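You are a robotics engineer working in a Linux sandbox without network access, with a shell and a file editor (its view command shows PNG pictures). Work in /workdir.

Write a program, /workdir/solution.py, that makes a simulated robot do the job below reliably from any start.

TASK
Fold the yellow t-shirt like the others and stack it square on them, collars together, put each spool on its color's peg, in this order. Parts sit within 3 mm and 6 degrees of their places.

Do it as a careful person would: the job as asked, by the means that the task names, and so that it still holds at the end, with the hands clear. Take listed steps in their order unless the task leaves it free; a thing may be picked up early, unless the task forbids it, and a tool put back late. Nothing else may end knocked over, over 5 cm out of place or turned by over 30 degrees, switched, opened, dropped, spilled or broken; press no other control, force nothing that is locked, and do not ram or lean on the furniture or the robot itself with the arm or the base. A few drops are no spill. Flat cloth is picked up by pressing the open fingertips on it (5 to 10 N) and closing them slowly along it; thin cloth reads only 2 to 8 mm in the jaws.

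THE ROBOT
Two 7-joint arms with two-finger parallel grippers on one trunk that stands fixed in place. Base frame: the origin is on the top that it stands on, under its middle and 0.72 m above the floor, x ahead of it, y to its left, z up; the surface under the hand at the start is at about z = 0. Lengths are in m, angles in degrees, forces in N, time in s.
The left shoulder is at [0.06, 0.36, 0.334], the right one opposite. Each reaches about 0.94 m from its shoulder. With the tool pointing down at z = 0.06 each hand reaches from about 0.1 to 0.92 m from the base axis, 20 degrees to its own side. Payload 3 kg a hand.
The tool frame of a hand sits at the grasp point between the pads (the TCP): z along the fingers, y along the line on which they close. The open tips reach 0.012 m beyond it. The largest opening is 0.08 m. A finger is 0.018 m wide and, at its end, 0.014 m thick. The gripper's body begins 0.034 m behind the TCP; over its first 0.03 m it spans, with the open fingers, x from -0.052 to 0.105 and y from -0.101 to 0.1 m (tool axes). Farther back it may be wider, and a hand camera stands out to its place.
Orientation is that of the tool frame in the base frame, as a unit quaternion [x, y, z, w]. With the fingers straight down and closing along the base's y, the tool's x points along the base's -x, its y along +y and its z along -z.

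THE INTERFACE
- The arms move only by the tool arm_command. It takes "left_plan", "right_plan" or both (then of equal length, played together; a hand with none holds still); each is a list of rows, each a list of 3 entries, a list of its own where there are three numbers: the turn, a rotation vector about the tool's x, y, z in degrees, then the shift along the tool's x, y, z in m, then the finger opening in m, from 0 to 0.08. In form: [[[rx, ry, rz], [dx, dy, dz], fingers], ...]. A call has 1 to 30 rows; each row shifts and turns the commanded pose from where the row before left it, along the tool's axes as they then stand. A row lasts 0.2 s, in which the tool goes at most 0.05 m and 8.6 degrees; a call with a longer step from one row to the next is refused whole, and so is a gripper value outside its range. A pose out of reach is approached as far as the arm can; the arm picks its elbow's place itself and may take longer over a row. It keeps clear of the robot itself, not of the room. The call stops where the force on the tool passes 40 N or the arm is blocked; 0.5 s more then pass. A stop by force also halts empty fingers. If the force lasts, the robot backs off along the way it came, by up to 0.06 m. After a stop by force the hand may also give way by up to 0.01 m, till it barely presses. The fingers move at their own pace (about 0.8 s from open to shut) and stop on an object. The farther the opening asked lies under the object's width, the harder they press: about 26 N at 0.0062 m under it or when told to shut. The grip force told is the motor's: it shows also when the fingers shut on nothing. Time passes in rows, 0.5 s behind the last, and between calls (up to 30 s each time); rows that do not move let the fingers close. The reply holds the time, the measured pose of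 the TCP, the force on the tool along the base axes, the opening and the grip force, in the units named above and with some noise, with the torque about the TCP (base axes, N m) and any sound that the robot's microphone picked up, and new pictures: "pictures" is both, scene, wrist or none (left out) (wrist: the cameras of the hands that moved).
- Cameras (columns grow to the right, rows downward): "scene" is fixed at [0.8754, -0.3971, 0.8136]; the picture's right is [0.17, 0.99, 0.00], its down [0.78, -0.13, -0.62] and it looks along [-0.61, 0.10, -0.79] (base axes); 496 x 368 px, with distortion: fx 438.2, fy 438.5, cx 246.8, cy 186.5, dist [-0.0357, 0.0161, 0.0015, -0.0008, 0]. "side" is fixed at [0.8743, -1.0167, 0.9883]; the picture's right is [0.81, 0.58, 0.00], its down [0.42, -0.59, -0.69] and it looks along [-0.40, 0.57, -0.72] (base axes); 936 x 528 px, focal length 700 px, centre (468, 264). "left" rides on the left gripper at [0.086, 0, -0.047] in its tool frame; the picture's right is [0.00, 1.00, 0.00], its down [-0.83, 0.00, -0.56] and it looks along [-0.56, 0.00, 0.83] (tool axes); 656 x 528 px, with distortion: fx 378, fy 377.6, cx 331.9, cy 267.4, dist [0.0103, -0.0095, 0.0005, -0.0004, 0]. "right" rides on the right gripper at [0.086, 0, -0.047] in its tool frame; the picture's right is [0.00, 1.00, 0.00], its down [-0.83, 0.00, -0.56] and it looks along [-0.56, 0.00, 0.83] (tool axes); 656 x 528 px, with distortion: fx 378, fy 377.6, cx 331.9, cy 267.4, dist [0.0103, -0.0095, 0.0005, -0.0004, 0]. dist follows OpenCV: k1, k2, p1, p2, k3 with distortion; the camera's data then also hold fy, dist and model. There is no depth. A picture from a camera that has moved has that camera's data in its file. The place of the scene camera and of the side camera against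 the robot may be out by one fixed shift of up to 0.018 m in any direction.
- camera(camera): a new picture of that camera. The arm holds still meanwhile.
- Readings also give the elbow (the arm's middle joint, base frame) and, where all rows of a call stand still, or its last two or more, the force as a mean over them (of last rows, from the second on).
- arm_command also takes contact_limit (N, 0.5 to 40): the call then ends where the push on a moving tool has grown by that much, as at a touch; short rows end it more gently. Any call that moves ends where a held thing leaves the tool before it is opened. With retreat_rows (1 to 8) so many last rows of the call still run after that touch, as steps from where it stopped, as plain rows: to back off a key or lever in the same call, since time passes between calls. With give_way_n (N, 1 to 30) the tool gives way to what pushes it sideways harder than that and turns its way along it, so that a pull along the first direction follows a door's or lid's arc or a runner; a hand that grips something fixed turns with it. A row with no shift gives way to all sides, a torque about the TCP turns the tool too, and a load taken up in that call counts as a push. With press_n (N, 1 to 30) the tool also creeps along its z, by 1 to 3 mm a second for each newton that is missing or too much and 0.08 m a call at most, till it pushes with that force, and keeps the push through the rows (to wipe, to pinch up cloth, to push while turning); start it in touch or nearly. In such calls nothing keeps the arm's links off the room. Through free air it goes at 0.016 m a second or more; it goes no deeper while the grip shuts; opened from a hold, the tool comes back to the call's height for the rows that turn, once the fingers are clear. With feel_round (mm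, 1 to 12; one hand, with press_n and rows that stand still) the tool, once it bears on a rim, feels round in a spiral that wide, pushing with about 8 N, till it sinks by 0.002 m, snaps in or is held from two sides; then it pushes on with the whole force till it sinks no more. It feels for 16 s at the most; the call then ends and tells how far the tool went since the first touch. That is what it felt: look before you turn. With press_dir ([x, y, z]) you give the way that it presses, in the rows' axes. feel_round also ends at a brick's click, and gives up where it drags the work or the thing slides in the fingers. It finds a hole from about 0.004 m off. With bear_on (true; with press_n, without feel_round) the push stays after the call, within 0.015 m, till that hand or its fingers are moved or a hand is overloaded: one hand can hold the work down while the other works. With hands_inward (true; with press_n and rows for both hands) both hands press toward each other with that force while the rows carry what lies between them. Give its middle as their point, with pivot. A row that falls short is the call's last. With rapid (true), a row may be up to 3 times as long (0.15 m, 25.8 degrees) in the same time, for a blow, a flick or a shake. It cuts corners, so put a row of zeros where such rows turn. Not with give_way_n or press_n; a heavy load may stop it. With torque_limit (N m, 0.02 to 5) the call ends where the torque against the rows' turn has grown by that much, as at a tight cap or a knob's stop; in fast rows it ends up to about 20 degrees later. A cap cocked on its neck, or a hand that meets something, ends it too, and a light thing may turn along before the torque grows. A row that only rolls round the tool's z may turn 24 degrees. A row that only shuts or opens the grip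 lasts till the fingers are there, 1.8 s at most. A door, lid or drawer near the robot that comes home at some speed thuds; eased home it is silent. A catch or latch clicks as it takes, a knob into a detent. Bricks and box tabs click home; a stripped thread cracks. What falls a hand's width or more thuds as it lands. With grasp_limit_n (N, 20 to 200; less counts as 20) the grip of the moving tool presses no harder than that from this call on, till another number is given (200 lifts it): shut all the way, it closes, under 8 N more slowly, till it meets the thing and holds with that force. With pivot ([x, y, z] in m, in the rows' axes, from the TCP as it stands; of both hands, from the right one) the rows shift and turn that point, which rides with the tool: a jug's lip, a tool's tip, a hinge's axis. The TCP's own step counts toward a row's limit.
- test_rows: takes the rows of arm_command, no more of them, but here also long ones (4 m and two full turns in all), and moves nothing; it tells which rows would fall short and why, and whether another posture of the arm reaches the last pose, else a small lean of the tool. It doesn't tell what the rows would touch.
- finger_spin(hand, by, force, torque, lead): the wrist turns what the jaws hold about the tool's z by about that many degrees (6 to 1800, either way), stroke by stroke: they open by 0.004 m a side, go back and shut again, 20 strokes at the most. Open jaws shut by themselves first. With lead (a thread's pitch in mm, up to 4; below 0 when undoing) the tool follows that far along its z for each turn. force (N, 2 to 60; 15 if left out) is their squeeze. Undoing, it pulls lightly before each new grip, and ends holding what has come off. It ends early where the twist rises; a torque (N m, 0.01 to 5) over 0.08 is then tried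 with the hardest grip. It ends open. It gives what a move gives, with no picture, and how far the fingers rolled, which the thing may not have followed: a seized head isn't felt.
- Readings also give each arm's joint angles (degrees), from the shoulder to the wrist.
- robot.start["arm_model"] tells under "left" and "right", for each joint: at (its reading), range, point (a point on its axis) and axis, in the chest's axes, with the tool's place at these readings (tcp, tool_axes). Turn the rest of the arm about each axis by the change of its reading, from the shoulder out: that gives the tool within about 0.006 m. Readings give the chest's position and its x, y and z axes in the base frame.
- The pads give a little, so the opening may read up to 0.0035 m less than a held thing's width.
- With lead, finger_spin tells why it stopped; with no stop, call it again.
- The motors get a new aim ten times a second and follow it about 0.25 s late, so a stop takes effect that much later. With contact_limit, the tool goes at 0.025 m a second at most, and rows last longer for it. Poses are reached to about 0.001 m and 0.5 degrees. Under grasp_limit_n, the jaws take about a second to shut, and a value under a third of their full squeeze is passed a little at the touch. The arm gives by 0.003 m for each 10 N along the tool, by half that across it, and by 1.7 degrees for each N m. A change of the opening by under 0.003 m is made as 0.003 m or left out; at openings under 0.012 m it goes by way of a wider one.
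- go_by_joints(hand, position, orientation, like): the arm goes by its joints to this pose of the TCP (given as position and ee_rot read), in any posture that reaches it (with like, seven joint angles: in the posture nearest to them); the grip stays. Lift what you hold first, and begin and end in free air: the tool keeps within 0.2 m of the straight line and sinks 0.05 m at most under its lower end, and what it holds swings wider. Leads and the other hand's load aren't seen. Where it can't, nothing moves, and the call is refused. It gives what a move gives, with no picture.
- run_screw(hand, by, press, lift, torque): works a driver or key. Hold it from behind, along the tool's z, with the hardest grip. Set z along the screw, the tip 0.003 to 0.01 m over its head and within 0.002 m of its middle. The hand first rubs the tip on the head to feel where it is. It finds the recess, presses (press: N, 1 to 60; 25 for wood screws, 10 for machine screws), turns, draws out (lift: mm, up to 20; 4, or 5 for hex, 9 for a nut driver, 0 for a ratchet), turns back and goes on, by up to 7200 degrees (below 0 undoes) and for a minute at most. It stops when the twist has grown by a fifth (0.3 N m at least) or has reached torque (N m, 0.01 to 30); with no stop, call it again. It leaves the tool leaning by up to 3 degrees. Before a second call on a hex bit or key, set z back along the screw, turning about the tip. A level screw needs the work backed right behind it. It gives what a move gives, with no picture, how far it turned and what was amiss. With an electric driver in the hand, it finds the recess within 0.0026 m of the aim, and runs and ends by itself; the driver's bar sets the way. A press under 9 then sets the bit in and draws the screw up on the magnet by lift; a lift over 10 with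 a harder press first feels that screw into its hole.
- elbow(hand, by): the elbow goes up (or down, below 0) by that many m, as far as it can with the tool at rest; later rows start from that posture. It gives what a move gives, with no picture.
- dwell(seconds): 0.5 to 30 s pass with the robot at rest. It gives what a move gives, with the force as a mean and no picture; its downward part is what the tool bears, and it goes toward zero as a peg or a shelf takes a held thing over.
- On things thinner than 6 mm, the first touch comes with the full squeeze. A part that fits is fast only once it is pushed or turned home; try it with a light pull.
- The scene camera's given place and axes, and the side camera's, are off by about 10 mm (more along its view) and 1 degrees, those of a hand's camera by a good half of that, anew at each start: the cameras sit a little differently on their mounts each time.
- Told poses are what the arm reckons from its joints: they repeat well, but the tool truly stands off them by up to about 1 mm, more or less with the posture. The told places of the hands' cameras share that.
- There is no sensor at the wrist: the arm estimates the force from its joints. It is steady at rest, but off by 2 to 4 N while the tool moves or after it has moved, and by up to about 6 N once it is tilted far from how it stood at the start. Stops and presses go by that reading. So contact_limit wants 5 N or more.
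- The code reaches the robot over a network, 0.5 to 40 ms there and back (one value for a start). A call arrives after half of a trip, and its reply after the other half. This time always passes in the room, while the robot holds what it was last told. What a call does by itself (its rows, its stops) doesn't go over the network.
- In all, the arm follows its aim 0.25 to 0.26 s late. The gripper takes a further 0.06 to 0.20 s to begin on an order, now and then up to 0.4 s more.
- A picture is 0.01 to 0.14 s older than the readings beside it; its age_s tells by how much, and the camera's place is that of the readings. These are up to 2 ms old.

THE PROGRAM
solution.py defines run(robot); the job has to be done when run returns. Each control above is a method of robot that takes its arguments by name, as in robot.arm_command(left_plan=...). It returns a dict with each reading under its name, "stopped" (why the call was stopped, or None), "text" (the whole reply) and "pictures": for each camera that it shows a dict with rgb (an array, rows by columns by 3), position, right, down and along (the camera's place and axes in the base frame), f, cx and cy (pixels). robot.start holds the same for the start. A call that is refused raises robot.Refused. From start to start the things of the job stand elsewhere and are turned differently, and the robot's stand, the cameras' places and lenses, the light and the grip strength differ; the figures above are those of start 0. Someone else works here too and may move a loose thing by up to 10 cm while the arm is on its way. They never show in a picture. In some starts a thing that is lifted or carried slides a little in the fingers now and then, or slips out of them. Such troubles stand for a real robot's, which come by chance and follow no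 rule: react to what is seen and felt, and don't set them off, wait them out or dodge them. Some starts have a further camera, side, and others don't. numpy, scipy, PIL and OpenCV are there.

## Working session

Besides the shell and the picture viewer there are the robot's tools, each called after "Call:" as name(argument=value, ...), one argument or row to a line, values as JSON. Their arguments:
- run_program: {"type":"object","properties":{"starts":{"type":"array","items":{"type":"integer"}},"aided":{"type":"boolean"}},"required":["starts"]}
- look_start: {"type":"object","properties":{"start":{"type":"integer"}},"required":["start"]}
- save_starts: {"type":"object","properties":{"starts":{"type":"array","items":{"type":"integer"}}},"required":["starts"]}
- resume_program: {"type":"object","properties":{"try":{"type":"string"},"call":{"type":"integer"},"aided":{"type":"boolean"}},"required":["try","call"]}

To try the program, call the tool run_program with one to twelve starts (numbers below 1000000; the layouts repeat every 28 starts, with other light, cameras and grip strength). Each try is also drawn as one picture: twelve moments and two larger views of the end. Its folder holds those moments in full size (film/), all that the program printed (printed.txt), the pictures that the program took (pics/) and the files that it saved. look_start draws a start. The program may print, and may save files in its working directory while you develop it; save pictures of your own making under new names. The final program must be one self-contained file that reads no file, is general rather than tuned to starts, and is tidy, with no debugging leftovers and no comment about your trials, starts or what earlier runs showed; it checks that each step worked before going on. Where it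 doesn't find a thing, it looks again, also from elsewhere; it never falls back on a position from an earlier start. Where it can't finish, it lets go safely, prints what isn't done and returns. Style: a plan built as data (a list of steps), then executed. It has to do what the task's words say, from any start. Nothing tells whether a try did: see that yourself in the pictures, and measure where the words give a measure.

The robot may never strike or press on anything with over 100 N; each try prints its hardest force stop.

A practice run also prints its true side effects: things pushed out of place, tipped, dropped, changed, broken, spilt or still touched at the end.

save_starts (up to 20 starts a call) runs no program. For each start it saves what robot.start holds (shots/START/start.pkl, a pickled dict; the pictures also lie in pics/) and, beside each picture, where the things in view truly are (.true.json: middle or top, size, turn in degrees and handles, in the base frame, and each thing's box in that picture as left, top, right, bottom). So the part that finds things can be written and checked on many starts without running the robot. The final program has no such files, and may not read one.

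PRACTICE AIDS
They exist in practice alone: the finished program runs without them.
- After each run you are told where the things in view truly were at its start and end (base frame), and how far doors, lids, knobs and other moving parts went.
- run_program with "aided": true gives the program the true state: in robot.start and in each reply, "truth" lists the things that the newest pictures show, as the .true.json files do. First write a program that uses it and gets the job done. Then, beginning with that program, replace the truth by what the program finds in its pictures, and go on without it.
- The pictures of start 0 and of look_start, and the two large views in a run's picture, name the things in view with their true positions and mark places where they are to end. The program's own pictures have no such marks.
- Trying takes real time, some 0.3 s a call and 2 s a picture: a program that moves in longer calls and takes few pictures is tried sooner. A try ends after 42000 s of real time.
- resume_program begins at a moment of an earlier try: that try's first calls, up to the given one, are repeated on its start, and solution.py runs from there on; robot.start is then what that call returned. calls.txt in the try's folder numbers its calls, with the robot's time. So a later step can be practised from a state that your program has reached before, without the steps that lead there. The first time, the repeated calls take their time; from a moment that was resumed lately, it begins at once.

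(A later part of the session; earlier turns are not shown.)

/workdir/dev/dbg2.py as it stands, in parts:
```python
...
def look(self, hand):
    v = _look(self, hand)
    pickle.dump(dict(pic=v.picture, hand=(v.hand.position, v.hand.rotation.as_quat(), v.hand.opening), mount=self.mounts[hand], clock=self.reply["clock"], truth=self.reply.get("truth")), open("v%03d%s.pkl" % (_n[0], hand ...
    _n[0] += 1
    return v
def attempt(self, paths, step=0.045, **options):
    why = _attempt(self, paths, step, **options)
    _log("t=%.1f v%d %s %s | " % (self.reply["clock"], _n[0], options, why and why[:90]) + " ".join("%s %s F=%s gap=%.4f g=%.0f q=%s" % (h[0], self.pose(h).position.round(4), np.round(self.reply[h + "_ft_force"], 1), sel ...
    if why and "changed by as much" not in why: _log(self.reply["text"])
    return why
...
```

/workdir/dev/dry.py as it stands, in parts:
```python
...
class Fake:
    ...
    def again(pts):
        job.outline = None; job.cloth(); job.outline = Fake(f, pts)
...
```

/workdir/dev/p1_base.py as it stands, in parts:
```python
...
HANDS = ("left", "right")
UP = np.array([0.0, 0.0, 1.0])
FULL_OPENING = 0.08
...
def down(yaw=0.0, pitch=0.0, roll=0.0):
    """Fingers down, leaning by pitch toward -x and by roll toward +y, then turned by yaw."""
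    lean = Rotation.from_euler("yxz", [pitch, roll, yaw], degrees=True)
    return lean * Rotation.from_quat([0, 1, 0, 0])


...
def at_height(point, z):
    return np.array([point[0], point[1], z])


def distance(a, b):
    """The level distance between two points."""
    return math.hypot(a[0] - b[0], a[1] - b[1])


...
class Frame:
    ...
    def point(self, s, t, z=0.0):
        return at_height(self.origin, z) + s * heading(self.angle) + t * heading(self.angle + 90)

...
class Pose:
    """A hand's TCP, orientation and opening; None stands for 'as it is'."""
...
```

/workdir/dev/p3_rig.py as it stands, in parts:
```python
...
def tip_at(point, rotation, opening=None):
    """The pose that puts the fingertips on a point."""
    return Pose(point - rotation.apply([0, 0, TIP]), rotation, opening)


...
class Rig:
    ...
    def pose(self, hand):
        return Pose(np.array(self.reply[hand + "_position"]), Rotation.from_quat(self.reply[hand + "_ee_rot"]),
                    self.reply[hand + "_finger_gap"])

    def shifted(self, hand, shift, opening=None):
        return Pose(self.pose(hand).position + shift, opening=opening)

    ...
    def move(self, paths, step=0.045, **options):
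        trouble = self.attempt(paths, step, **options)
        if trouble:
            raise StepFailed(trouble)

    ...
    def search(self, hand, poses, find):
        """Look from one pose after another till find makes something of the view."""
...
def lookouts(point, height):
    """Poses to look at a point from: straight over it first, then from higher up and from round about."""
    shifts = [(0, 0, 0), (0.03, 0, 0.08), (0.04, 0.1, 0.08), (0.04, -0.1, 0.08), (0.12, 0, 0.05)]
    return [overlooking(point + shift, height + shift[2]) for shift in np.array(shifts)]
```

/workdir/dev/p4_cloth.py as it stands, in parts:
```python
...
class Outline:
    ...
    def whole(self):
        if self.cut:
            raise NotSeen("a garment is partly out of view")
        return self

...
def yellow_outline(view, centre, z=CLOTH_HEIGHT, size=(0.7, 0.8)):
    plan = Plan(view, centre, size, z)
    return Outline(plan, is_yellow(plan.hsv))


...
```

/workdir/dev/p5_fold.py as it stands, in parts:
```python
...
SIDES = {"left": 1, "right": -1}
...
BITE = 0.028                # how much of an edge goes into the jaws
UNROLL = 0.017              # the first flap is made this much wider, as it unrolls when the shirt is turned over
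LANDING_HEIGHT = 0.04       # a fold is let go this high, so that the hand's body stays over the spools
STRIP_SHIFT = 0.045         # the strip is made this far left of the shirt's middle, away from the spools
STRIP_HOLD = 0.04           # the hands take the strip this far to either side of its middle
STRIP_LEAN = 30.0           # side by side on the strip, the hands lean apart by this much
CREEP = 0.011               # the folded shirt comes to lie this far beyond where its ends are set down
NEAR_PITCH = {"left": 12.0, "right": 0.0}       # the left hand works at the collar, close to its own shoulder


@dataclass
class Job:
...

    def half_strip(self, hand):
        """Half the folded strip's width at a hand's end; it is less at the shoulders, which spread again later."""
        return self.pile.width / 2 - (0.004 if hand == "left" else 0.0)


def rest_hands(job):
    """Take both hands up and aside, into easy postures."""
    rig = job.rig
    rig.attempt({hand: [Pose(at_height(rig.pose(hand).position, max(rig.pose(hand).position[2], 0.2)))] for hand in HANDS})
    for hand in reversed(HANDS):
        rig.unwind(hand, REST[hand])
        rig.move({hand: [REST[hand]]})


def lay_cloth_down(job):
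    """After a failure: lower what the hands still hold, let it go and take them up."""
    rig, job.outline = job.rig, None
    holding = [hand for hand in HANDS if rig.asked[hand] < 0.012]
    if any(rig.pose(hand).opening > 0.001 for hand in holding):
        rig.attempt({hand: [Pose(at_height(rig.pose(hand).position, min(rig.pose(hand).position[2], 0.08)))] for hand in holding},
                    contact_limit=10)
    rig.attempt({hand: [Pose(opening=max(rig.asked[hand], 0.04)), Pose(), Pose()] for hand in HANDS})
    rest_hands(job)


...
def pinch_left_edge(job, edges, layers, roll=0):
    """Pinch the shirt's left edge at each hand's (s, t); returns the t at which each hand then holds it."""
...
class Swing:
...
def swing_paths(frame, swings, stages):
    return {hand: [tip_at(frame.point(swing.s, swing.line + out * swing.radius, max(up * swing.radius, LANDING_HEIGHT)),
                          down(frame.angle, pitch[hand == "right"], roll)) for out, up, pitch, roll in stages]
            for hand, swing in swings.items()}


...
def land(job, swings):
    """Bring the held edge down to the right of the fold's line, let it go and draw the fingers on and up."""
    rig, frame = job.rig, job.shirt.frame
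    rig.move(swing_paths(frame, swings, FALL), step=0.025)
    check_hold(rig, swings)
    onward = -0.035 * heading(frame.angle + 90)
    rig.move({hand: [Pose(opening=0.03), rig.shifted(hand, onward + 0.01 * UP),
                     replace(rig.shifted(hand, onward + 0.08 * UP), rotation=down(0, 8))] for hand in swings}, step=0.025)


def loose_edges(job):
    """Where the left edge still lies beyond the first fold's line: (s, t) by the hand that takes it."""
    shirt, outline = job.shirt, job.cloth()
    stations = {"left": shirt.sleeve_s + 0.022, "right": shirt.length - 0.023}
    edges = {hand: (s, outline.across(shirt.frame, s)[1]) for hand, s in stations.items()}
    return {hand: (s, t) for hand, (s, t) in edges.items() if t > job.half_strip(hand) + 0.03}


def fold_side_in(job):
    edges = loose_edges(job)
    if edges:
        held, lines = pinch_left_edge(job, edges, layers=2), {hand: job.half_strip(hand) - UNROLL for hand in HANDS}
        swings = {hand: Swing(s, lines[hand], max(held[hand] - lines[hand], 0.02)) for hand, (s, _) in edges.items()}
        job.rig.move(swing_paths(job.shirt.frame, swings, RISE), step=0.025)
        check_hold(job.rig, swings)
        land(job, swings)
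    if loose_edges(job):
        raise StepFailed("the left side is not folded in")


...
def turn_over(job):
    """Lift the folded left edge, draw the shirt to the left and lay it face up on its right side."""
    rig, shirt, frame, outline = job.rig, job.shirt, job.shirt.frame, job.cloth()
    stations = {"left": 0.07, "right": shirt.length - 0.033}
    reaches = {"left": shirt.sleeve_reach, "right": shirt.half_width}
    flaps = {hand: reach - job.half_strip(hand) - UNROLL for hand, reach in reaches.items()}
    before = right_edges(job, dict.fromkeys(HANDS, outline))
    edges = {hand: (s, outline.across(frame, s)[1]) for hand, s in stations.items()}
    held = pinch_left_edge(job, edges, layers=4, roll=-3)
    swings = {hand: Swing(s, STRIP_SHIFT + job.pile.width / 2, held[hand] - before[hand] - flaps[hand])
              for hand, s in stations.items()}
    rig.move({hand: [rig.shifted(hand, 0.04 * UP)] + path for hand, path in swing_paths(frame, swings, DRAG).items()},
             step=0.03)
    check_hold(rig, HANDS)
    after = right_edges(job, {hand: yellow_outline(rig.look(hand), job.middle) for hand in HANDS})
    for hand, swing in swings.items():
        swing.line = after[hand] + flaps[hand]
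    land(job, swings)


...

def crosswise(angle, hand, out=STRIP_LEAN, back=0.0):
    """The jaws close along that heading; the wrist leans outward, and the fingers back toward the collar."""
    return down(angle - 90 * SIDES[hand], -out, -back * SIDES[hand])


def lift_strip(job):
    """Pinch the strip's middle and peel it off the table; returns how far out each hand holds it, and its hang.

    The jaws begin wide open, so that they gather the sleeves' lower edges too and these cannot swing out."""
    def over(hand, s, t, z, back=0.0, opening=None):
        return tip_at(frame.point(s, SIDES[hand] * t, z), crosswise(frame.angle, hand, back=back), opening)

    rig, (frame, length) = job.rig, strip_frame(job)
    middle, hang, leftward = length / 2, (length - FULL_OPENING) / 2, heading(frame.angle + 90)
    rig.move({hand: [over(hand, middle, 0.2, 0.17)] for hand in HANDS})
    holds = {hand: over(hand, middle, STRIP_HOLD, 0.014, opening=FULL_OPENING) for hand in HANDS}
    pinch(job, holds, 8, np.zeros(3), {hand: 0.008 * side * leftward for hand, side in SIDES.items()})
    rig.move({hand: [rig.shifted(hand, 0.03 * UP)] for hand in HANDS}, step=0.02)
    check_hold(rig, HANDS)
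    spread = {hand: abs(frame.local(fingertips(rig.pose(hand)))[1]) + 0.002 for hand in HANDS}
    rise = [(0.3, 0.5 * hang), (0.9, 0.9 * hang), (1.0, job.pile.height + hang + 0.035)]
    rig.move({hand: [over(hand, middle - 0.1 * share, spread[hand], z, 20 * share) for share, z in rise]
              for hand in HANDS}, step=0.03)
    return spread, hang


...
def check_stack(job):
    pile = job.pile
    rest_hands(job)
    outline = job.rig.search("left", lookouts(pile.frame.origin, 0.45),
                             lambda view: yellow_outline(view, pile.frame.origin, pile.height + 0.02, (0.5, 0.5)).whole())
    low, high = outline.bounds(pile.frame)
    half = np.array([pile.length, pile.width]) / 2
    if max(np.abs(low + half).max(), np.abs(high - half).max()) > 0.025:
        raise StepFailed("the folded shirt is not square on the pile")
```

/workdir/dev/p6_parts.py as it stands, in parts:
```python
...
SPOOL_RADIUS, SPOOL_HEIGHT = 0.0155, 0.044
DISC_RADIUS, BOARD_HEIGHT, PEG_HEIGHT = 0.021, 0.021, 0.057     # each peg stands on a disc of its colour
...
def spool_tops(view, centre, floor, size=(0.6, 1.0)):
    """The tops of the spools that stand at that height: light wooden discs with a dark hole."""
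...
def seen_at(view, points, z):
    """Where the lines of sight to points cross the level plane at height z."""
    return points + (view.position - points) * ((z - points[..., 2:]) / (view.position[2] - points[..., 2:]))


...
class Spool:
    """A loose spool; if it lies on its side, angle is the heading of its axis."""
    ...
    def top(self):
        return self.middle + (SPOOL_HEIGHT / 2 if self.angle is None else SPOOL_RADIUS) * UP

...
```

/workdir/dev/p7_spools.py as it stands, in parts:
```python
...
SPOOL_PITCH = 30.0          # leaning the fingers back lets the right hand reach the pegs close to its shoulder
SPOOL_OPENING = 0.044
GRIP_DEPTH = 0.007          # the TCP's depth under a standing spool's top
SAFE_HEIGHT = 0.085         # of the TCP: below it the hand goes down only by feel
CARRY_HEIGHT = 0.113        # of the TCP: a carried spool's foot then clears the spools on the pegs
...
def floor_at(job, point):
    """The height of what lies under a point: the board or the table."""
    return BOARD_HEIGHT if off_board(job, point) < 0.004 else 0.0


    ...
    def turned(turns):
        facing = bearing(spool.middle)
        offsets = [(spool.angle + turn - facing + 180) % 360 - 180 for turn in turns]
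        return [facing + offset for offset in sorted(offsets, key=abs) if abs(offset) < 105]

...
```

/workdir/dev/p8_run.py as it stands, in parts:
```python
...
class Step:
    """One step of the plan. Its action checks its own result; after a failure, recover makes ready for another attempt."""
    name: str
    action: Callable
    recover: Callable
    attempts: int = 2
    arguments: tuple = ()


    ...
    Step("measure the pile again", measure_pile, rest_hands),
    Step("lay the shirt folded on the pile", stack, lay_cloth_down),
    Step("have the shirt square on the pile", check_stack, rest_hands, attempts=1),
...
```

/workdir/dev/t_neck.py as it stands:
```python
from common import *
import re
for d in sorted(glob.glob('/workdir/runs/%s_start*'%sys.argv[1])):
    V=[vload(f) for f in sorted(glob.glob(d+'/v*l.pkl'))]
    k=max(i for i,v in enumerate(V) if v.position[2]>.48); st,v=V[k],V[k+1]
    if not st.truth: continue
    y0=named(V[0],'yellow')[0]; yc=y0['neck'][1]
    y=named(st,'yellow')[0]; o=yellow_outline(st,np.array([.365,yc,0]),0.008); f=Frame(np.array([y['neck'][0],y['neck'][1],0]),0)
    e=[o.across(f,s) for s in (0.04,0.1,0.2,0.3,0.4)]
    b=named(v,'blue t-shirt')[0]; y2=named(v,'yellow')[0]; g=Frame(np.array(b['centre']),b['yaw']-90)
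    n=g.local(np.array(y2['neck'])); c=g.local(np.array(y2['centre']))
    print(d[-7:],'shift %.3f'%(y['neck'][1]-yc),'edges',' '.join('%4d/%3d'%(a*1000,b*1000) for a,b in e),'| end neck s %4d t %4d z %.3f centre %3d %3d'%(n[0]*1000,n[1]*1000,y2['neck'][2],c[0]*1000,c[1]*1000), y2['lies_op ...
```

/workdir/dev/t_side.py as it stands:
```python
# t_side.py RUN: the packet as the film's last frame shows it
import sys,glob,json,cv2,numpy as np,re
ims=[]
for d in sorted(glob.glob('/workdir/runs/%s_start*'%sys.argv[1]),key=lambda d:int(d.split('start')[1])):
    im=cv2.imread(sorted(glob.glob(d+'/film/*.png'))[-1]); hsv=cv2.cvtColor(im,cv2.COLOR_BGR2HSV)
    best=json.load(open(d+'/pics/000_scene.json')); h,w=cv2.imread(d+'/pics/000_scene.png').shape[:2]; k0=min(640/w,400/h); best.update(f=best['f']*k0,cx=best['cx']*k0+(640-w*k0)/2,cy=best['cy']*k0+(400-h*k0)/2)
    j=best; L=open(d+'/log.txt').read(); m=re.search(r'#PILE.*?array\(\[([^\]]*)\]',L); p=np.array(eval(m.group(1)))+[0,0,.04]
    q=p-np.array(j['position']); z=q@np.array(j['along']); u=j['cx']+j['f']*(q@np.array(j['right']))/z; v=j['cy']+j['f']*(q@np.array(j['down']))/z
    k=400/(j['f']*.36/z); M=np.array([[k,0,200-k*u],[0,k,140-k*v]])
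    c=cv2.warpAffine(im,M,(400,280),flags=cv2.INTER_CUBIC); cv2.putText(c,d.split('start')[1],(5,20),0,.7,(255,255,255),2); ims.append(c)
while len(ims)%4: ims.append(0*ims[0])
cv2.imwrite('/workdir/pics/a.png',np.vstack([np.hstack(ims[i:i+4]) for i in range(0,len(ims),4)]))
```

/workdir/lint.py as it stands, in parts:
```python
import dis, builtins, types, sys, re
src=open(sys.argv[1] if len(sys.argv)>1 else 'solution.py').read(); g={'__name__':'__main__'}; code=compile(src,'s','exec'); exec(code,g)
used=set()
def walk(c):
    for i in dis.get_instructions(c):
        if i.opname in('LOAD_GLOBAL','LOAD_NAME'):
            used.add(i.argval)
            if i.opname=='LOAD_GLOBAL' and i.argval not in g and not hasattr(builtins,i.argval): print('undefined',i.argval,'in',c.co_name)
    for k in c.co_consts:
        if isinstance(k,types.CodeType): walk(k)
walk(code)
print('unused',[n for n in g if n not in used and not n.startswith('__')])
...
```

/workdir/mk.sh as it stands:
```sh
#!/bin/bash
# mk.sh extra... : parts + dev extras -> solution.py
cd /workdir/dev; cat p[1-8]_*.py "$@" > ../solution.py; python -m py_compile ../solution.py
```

View /workdir/pics/a.png

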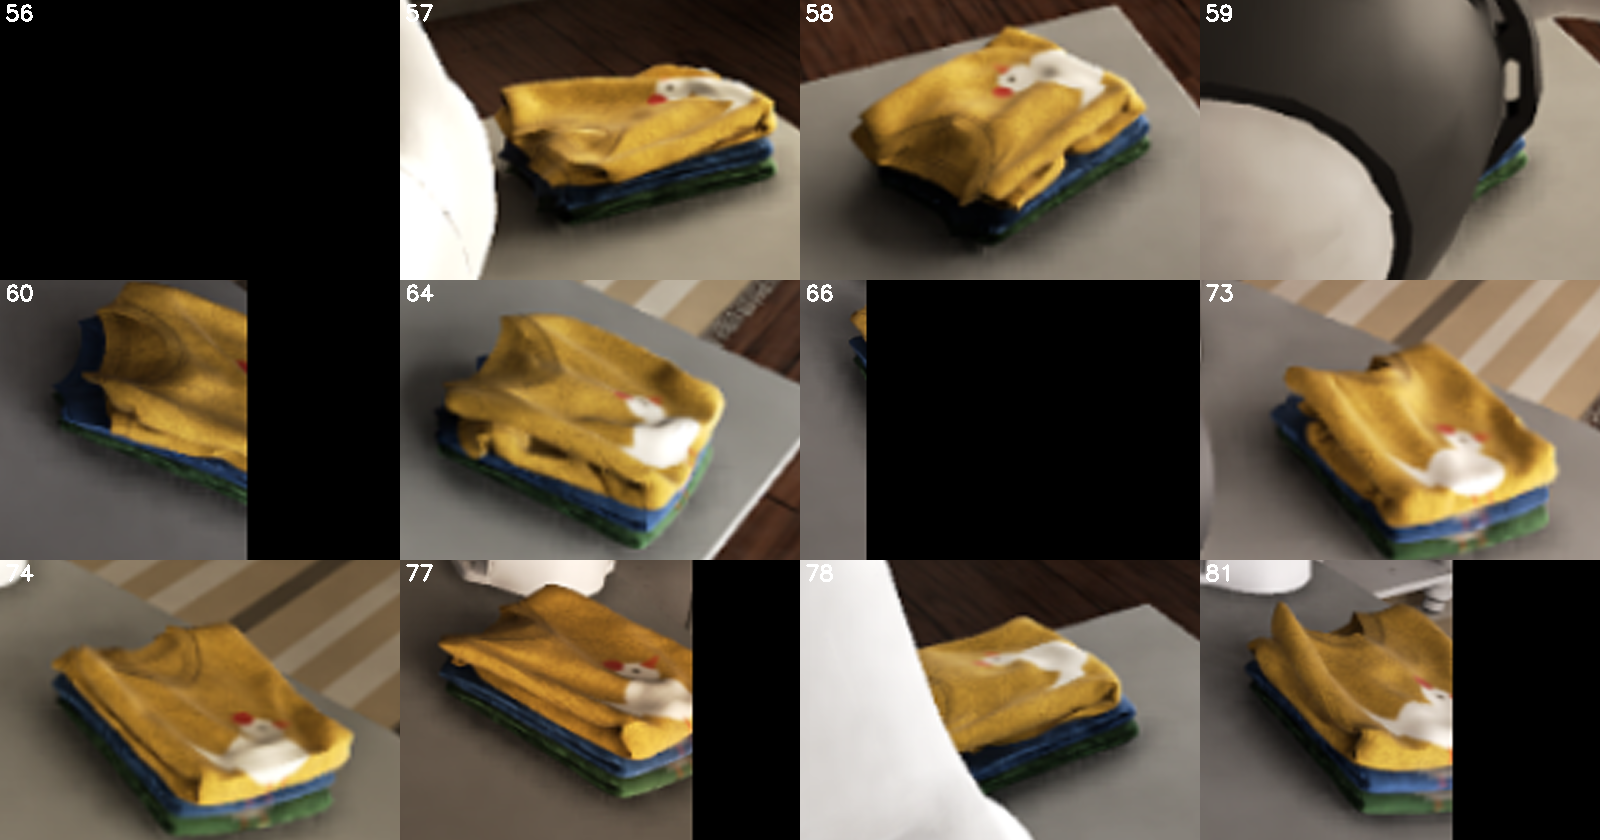

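```bash
cd /workdir/dev; python - <<'E'
def edit(name, pairs):
    s=open(name).read()
    for a,b in pairs:
        assert s.count(a)==1,(name,a,s.count(a))
        s=s.replace(a,b)
    open(name,'w').write(s)
edit('p5_fold.py',[
("UNROLL = 0.017              # the first flap is made this much wider, as it unrolls when the shirt is turned over\n",""),
("STRIP_LEAN = 30.0           # side by side on the strip, the hands lean apart by this much\n",
 "STRIP_LEAN = 30.0           # side by side on the strip, the hands lean apart by this much\nPINCH_LEAN = 33.0           # and by this much down at the table, where the wrists have least room\n"),
("close to its own shoulder\n","close to its own shoulder\nUNROLL = {\"left\": 0.011, \"right\": 0.017}        # the first flap unrolls by this much when the shirt is turned over\nBEND = {\"left\": 0.009, \"right\": 0.015}          # the second fold's bend takes up this much cloth\n"),
('''
    def half_strip(self, hand):
        """Half the folded strip's width at a hand's end; it is less at the shoulders, which spread again later."""
        return self.pile.width / 2 - (0.004 if hand == "left" else 0.0)
''',''),
("if t > job.half_strip(hand) + 0.03}","if t > job.pile.width / 2 + 0.03}"),
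("        held, lines = pinch_left_edge(job, edges, layers=2), {hand: job.half_strip(hand) - UNROLL for hand in HANDS}\n",
 "        held = pinch_left_edge(job, edges, layers=2)\n        lines = {hand: job.pile.width / 2 - UNROLL[hand] for hand in HANDS}\n"),
("reach - job.half_strip(hand) - UNROLL for","reach - job.pile.width / 2 - BEND[hand] for"),
("def crosswise(angle, hand, out=STRIP_LEAN, back=0.0):","def crosswise(angle, hand, out, back):"),
('''    def over(hand, s, t, z, back=0.0, opening=None):
        return tip_at(frame.point(s, SIDES[hand] * t, z), crosswise(frame.angle, hand, back=back), opening)
''','''    def over(hand, s, t, z, out=STRIP_LEAN, back=0.0, opening=None):
        return tip_at(frame.point(s, SIDES[hand] * t, z), crosswise(frame.angle, hand, out, back), opening)
'''),
("over(hand, middle, STRIP_HOLD, 0.014, opening=FULL_OPENING)","over(hand, middle, STRIP_HOLD, 0.014, PINCH_LEAN, opening=FULL_OPENING)"),
("spread[hand], z, 20 * share) for","spread[hand], z, back=20 * share) for"),
("    rig.attempt({hand: [Pose(at_height(rig.pose(hand).position, max(rig.pose(hand).position[2], 0.2)))] for hand in HANDS})\n",
 "    rig.attempt({hand: [rig.shifted(hand, max(0.2 - rig.pose(hand).position[2], 0) * UP)] for hand in HANDS})\n"),
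('''        rig.attempt({hand: [Pose(at_height(rig.pose(hand).position, min(rig.pose(hand).position[2], 0.08)))] for hand in holding},
                    contact_limit=10)
''','''        rig.attempt({hand: [rig.shifted(hand, min(0.08 - rig.pose(hand).position[2], 0) * UP)] for hand in holding},
                    contact_limit=10)
'''),
('''    return {hand: [tip_at(frame.point(swing.s, swing.line + out * swing.radius, max(up * swing.radius, LANDING_HEIGHT)),
                          down(frame.angle, pitch[hand == "right"], roll)) for out, up, pitch, roll in stages]
            for hand, swing in swings.items()}
''','''    return {hand: [tip_at(frame.point(swing.s, swing.line + out * swing.radius, max(up * swing.radius, LANDING_HEIGHT)),
                          down(frame.angle, pitch[hand == "right"], roll)) for out, up, pitch, roll in stages]
            for hand, swing in swings.items()}
'''),
('''    rig.move({hand: [Pose(opening=0.03), rig.shifted(hand, onward + 0.01 * UP),
                     replace(rig.shifted(hand, onward + 0.08 * UP), rotation=down(0, 8))] for hand in swings}, step=0.025)
''','''    rig.move({hand: [Pose(opening=0.03), rig.shifted(hand, onward + 0.01 * UP),
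                     replace(rig.shifted(hand, onward + 0.08 * UP), rotation=down(0, 8))] for hand in swings},
             step=0.025)
'''),
('''    pile = job.pile
    rest_hands(job)
    outline = job.rig.search("left", lookouts(pile.frame.origin, 0.45),
                             lambda view: yellow_outline(view, pile.frame.origin, pile.height + 0.02, (0.5, 0.5)).whole())
''','''    pile, centre = job.pile, job.pile.frame.origin
    rest_hands(job)
    outline = job.rig.search("left", lookouts(centre, 0.45),
                             lambda view: yellow_outline(view, centre, pile.height + 0.02, (0.5, 0.5)).whole())
'''),
])
edit('p8_run.py',[('stack, lay_cloth_down),','stack, lay_cloth_down, attempts=3),'),
('"""One step of the plan. Its action checks its own result; after a failure, recover makes ready for another attempt."""','"""One step of the plan. Its action checks its own result; after a failure, recover makes ready to try again."""')])
E
cd ..; ./mk.sh; python lint.py; awk 'length>120{print FILENAME": "FNR": "$0}' dev/p[1-8]_*.py
```

```text
unused ['run']
lines 1349 longest 129 over120 9
dev/p6_parts.py: 104:             seen &= np.linalg.norm((seen_at(view, points, top[2] - depth) - top)[..., :2], axis=-1) > SPOOL_RADIUS + 0.0005
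dev/p6_parts.py: 160:     return {empty[row]: column for row, column in zip(*linear_sum_assignment(unlike ** 2)) if unlike[row, column] < 0.45}
dev/p7_spools.py: 89:     return [top for floor in (0.0, BOARD_HEIGHT) for top in spool_tops(view, centre, floor, size) if floor_at(job, top) == floor]
dev/p7_spools.py: 96:         return [Spool(top - SPOOL_HEIGHT / 2 * UP) for top in tops if all(distance(top, peg.foot) > 0.012 for peg in job.pegs)]
dev/p7_spools.py: 98:     return [spool for floor in (0.0, BOARD_HEIGHT) for spool in lying_spools(view, centre, floor, size, palest(job.pegs), tops)
dev/p7_spools.py: 163:     gaps = [np.maximum(np.linalg.norm((points - top)[:, :2], axis=1) - radius, points[:, 2] - top[2]) for top, radius in posts]
dev/p7_spools.py: 236:     across = [Pose(place + along * heading(yaw), down(yaw, pitch, roll), 0.04) for along in (0, 0.012, -0.012, 0.018, -0.018)
dev/p7_spools.py: 302:             rig.attempt({"right": [Pose()] * 10}, press_n=8, feel_round=width, press_dir=seat.rotation.inv().apply(-UP).tolist())
dev/p7_spools.py: 306:     if not any(distance(top, peg.foot) < 0.012 for top in spool_tops(rig.look("right"), peg.foot, BOARD_HEIGHT, (0.06, 0.06))):
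```

```bash
cd /workdir/dev; cat > ed.py <<'E'
def edit(name, pairs):
    s=open(name).read()
    for a,b in pairs:
        assert s.count(a)==1,(name,a,s.count(a))
        s=s.replace(a,b)
    open(name,'w').write(s)
E
python - <<'E'
from ed import edit
edit('p6_parts.py',[
("            seen &= np.linalg.norm((seen_at(view, points, top[2] - depth) - top)[..., :2], axis=-1) > SPOOL_RADIUS + 0.0005\n",
 "            off_top = (seen_at(view, points, top[2] - depth) - top)[..., :2]\n            seen &= np.linalg.norm(off_top, axis=-1) > SPOOL_RADIUS + 0.0005\n"),
("    return {empty[row]: column for row, column in zip(*linear_sum_assignment(unlike ** 2)) if unlike[row, column] < 0.45}",
 "    pairs = zip(*linear_sum_assignment(unlike ** 2))\n    return {empty[row]: column for row, column in pairs if unlike[row, column] < 0.45}")])
edit('p7_spools.py',[
("    return [top for floor in (0.0, BOARD_HEIGHT) for top in spool_tops(view, centre, floor, size) if floor_at(job, top) == floor]",
 "    return [top for floor in FLOORS for top in spool_tops(view, centre, floor, size) if floor_at(job, top) == floor]"),
("        return [Spool(top - SPOOL_HEIGHT / 2 * UP) for top in tops if all(distance(top, peg.foot) > 0.012 for peg in job.pegs)]",
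 "        return [Spool(top - SPOOL_HEIGHT / 2 * UP) for top in tops\n                if all(distance(top, peg.foot) > 0.012 for peg in job.pegs)]"),
("    return [spool for floor in (0.0, BOARD_HEIGHT) for spool in lying_spools","    return [spool for floor in FLOORS for spool in lying_spools"),
("SPOOL_OPENING = 0.044\n","SPOOL_OPENING = 0.044\nFLOORS = (0.0, BOARD_HEIGHT)\n"),
("points[:, 2] - top[2]) for top, radius in posts]","points[:, 2] - top[2])\n            for top, radius in posts]"),
("""0.04) for along in (0, 0.012, -0.012, 0.018, -0.018)
              for roll in rolls for pitch in (0, 20, -20, 35) for yaw in turned((0, 180))]""","""0.04)
              for along in (0, 0.012, -0.012, 0.018, -0.018) for roll in rolls for pitch in (0, 20, -20, 35)
              for yaw in turned((0, 180))]"""),
("feel_round=width, press_dir=","feel_round=width,\n                        press_dir="),
("""    if not any(distance(top, peg.foot) < 0.012 for top in spool_tops(rig.look("right"), peg.foot, BOARD_HEIGHT, (0.06, 0.06))):""",
 """    tops = spool_tops(rig.look("right"), peg.foot, BOARD_HEIGHT, (0.06, 0.06))
    if not any(distance(top, peg.foot) < 0.012 for top in tops):"""),
])
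E
cd ..; ./mk.sh; python lint.py; ./mk.sh dbg2.py
```

```text
unused ['run']
lines 1357 longest 120 over120 0
```

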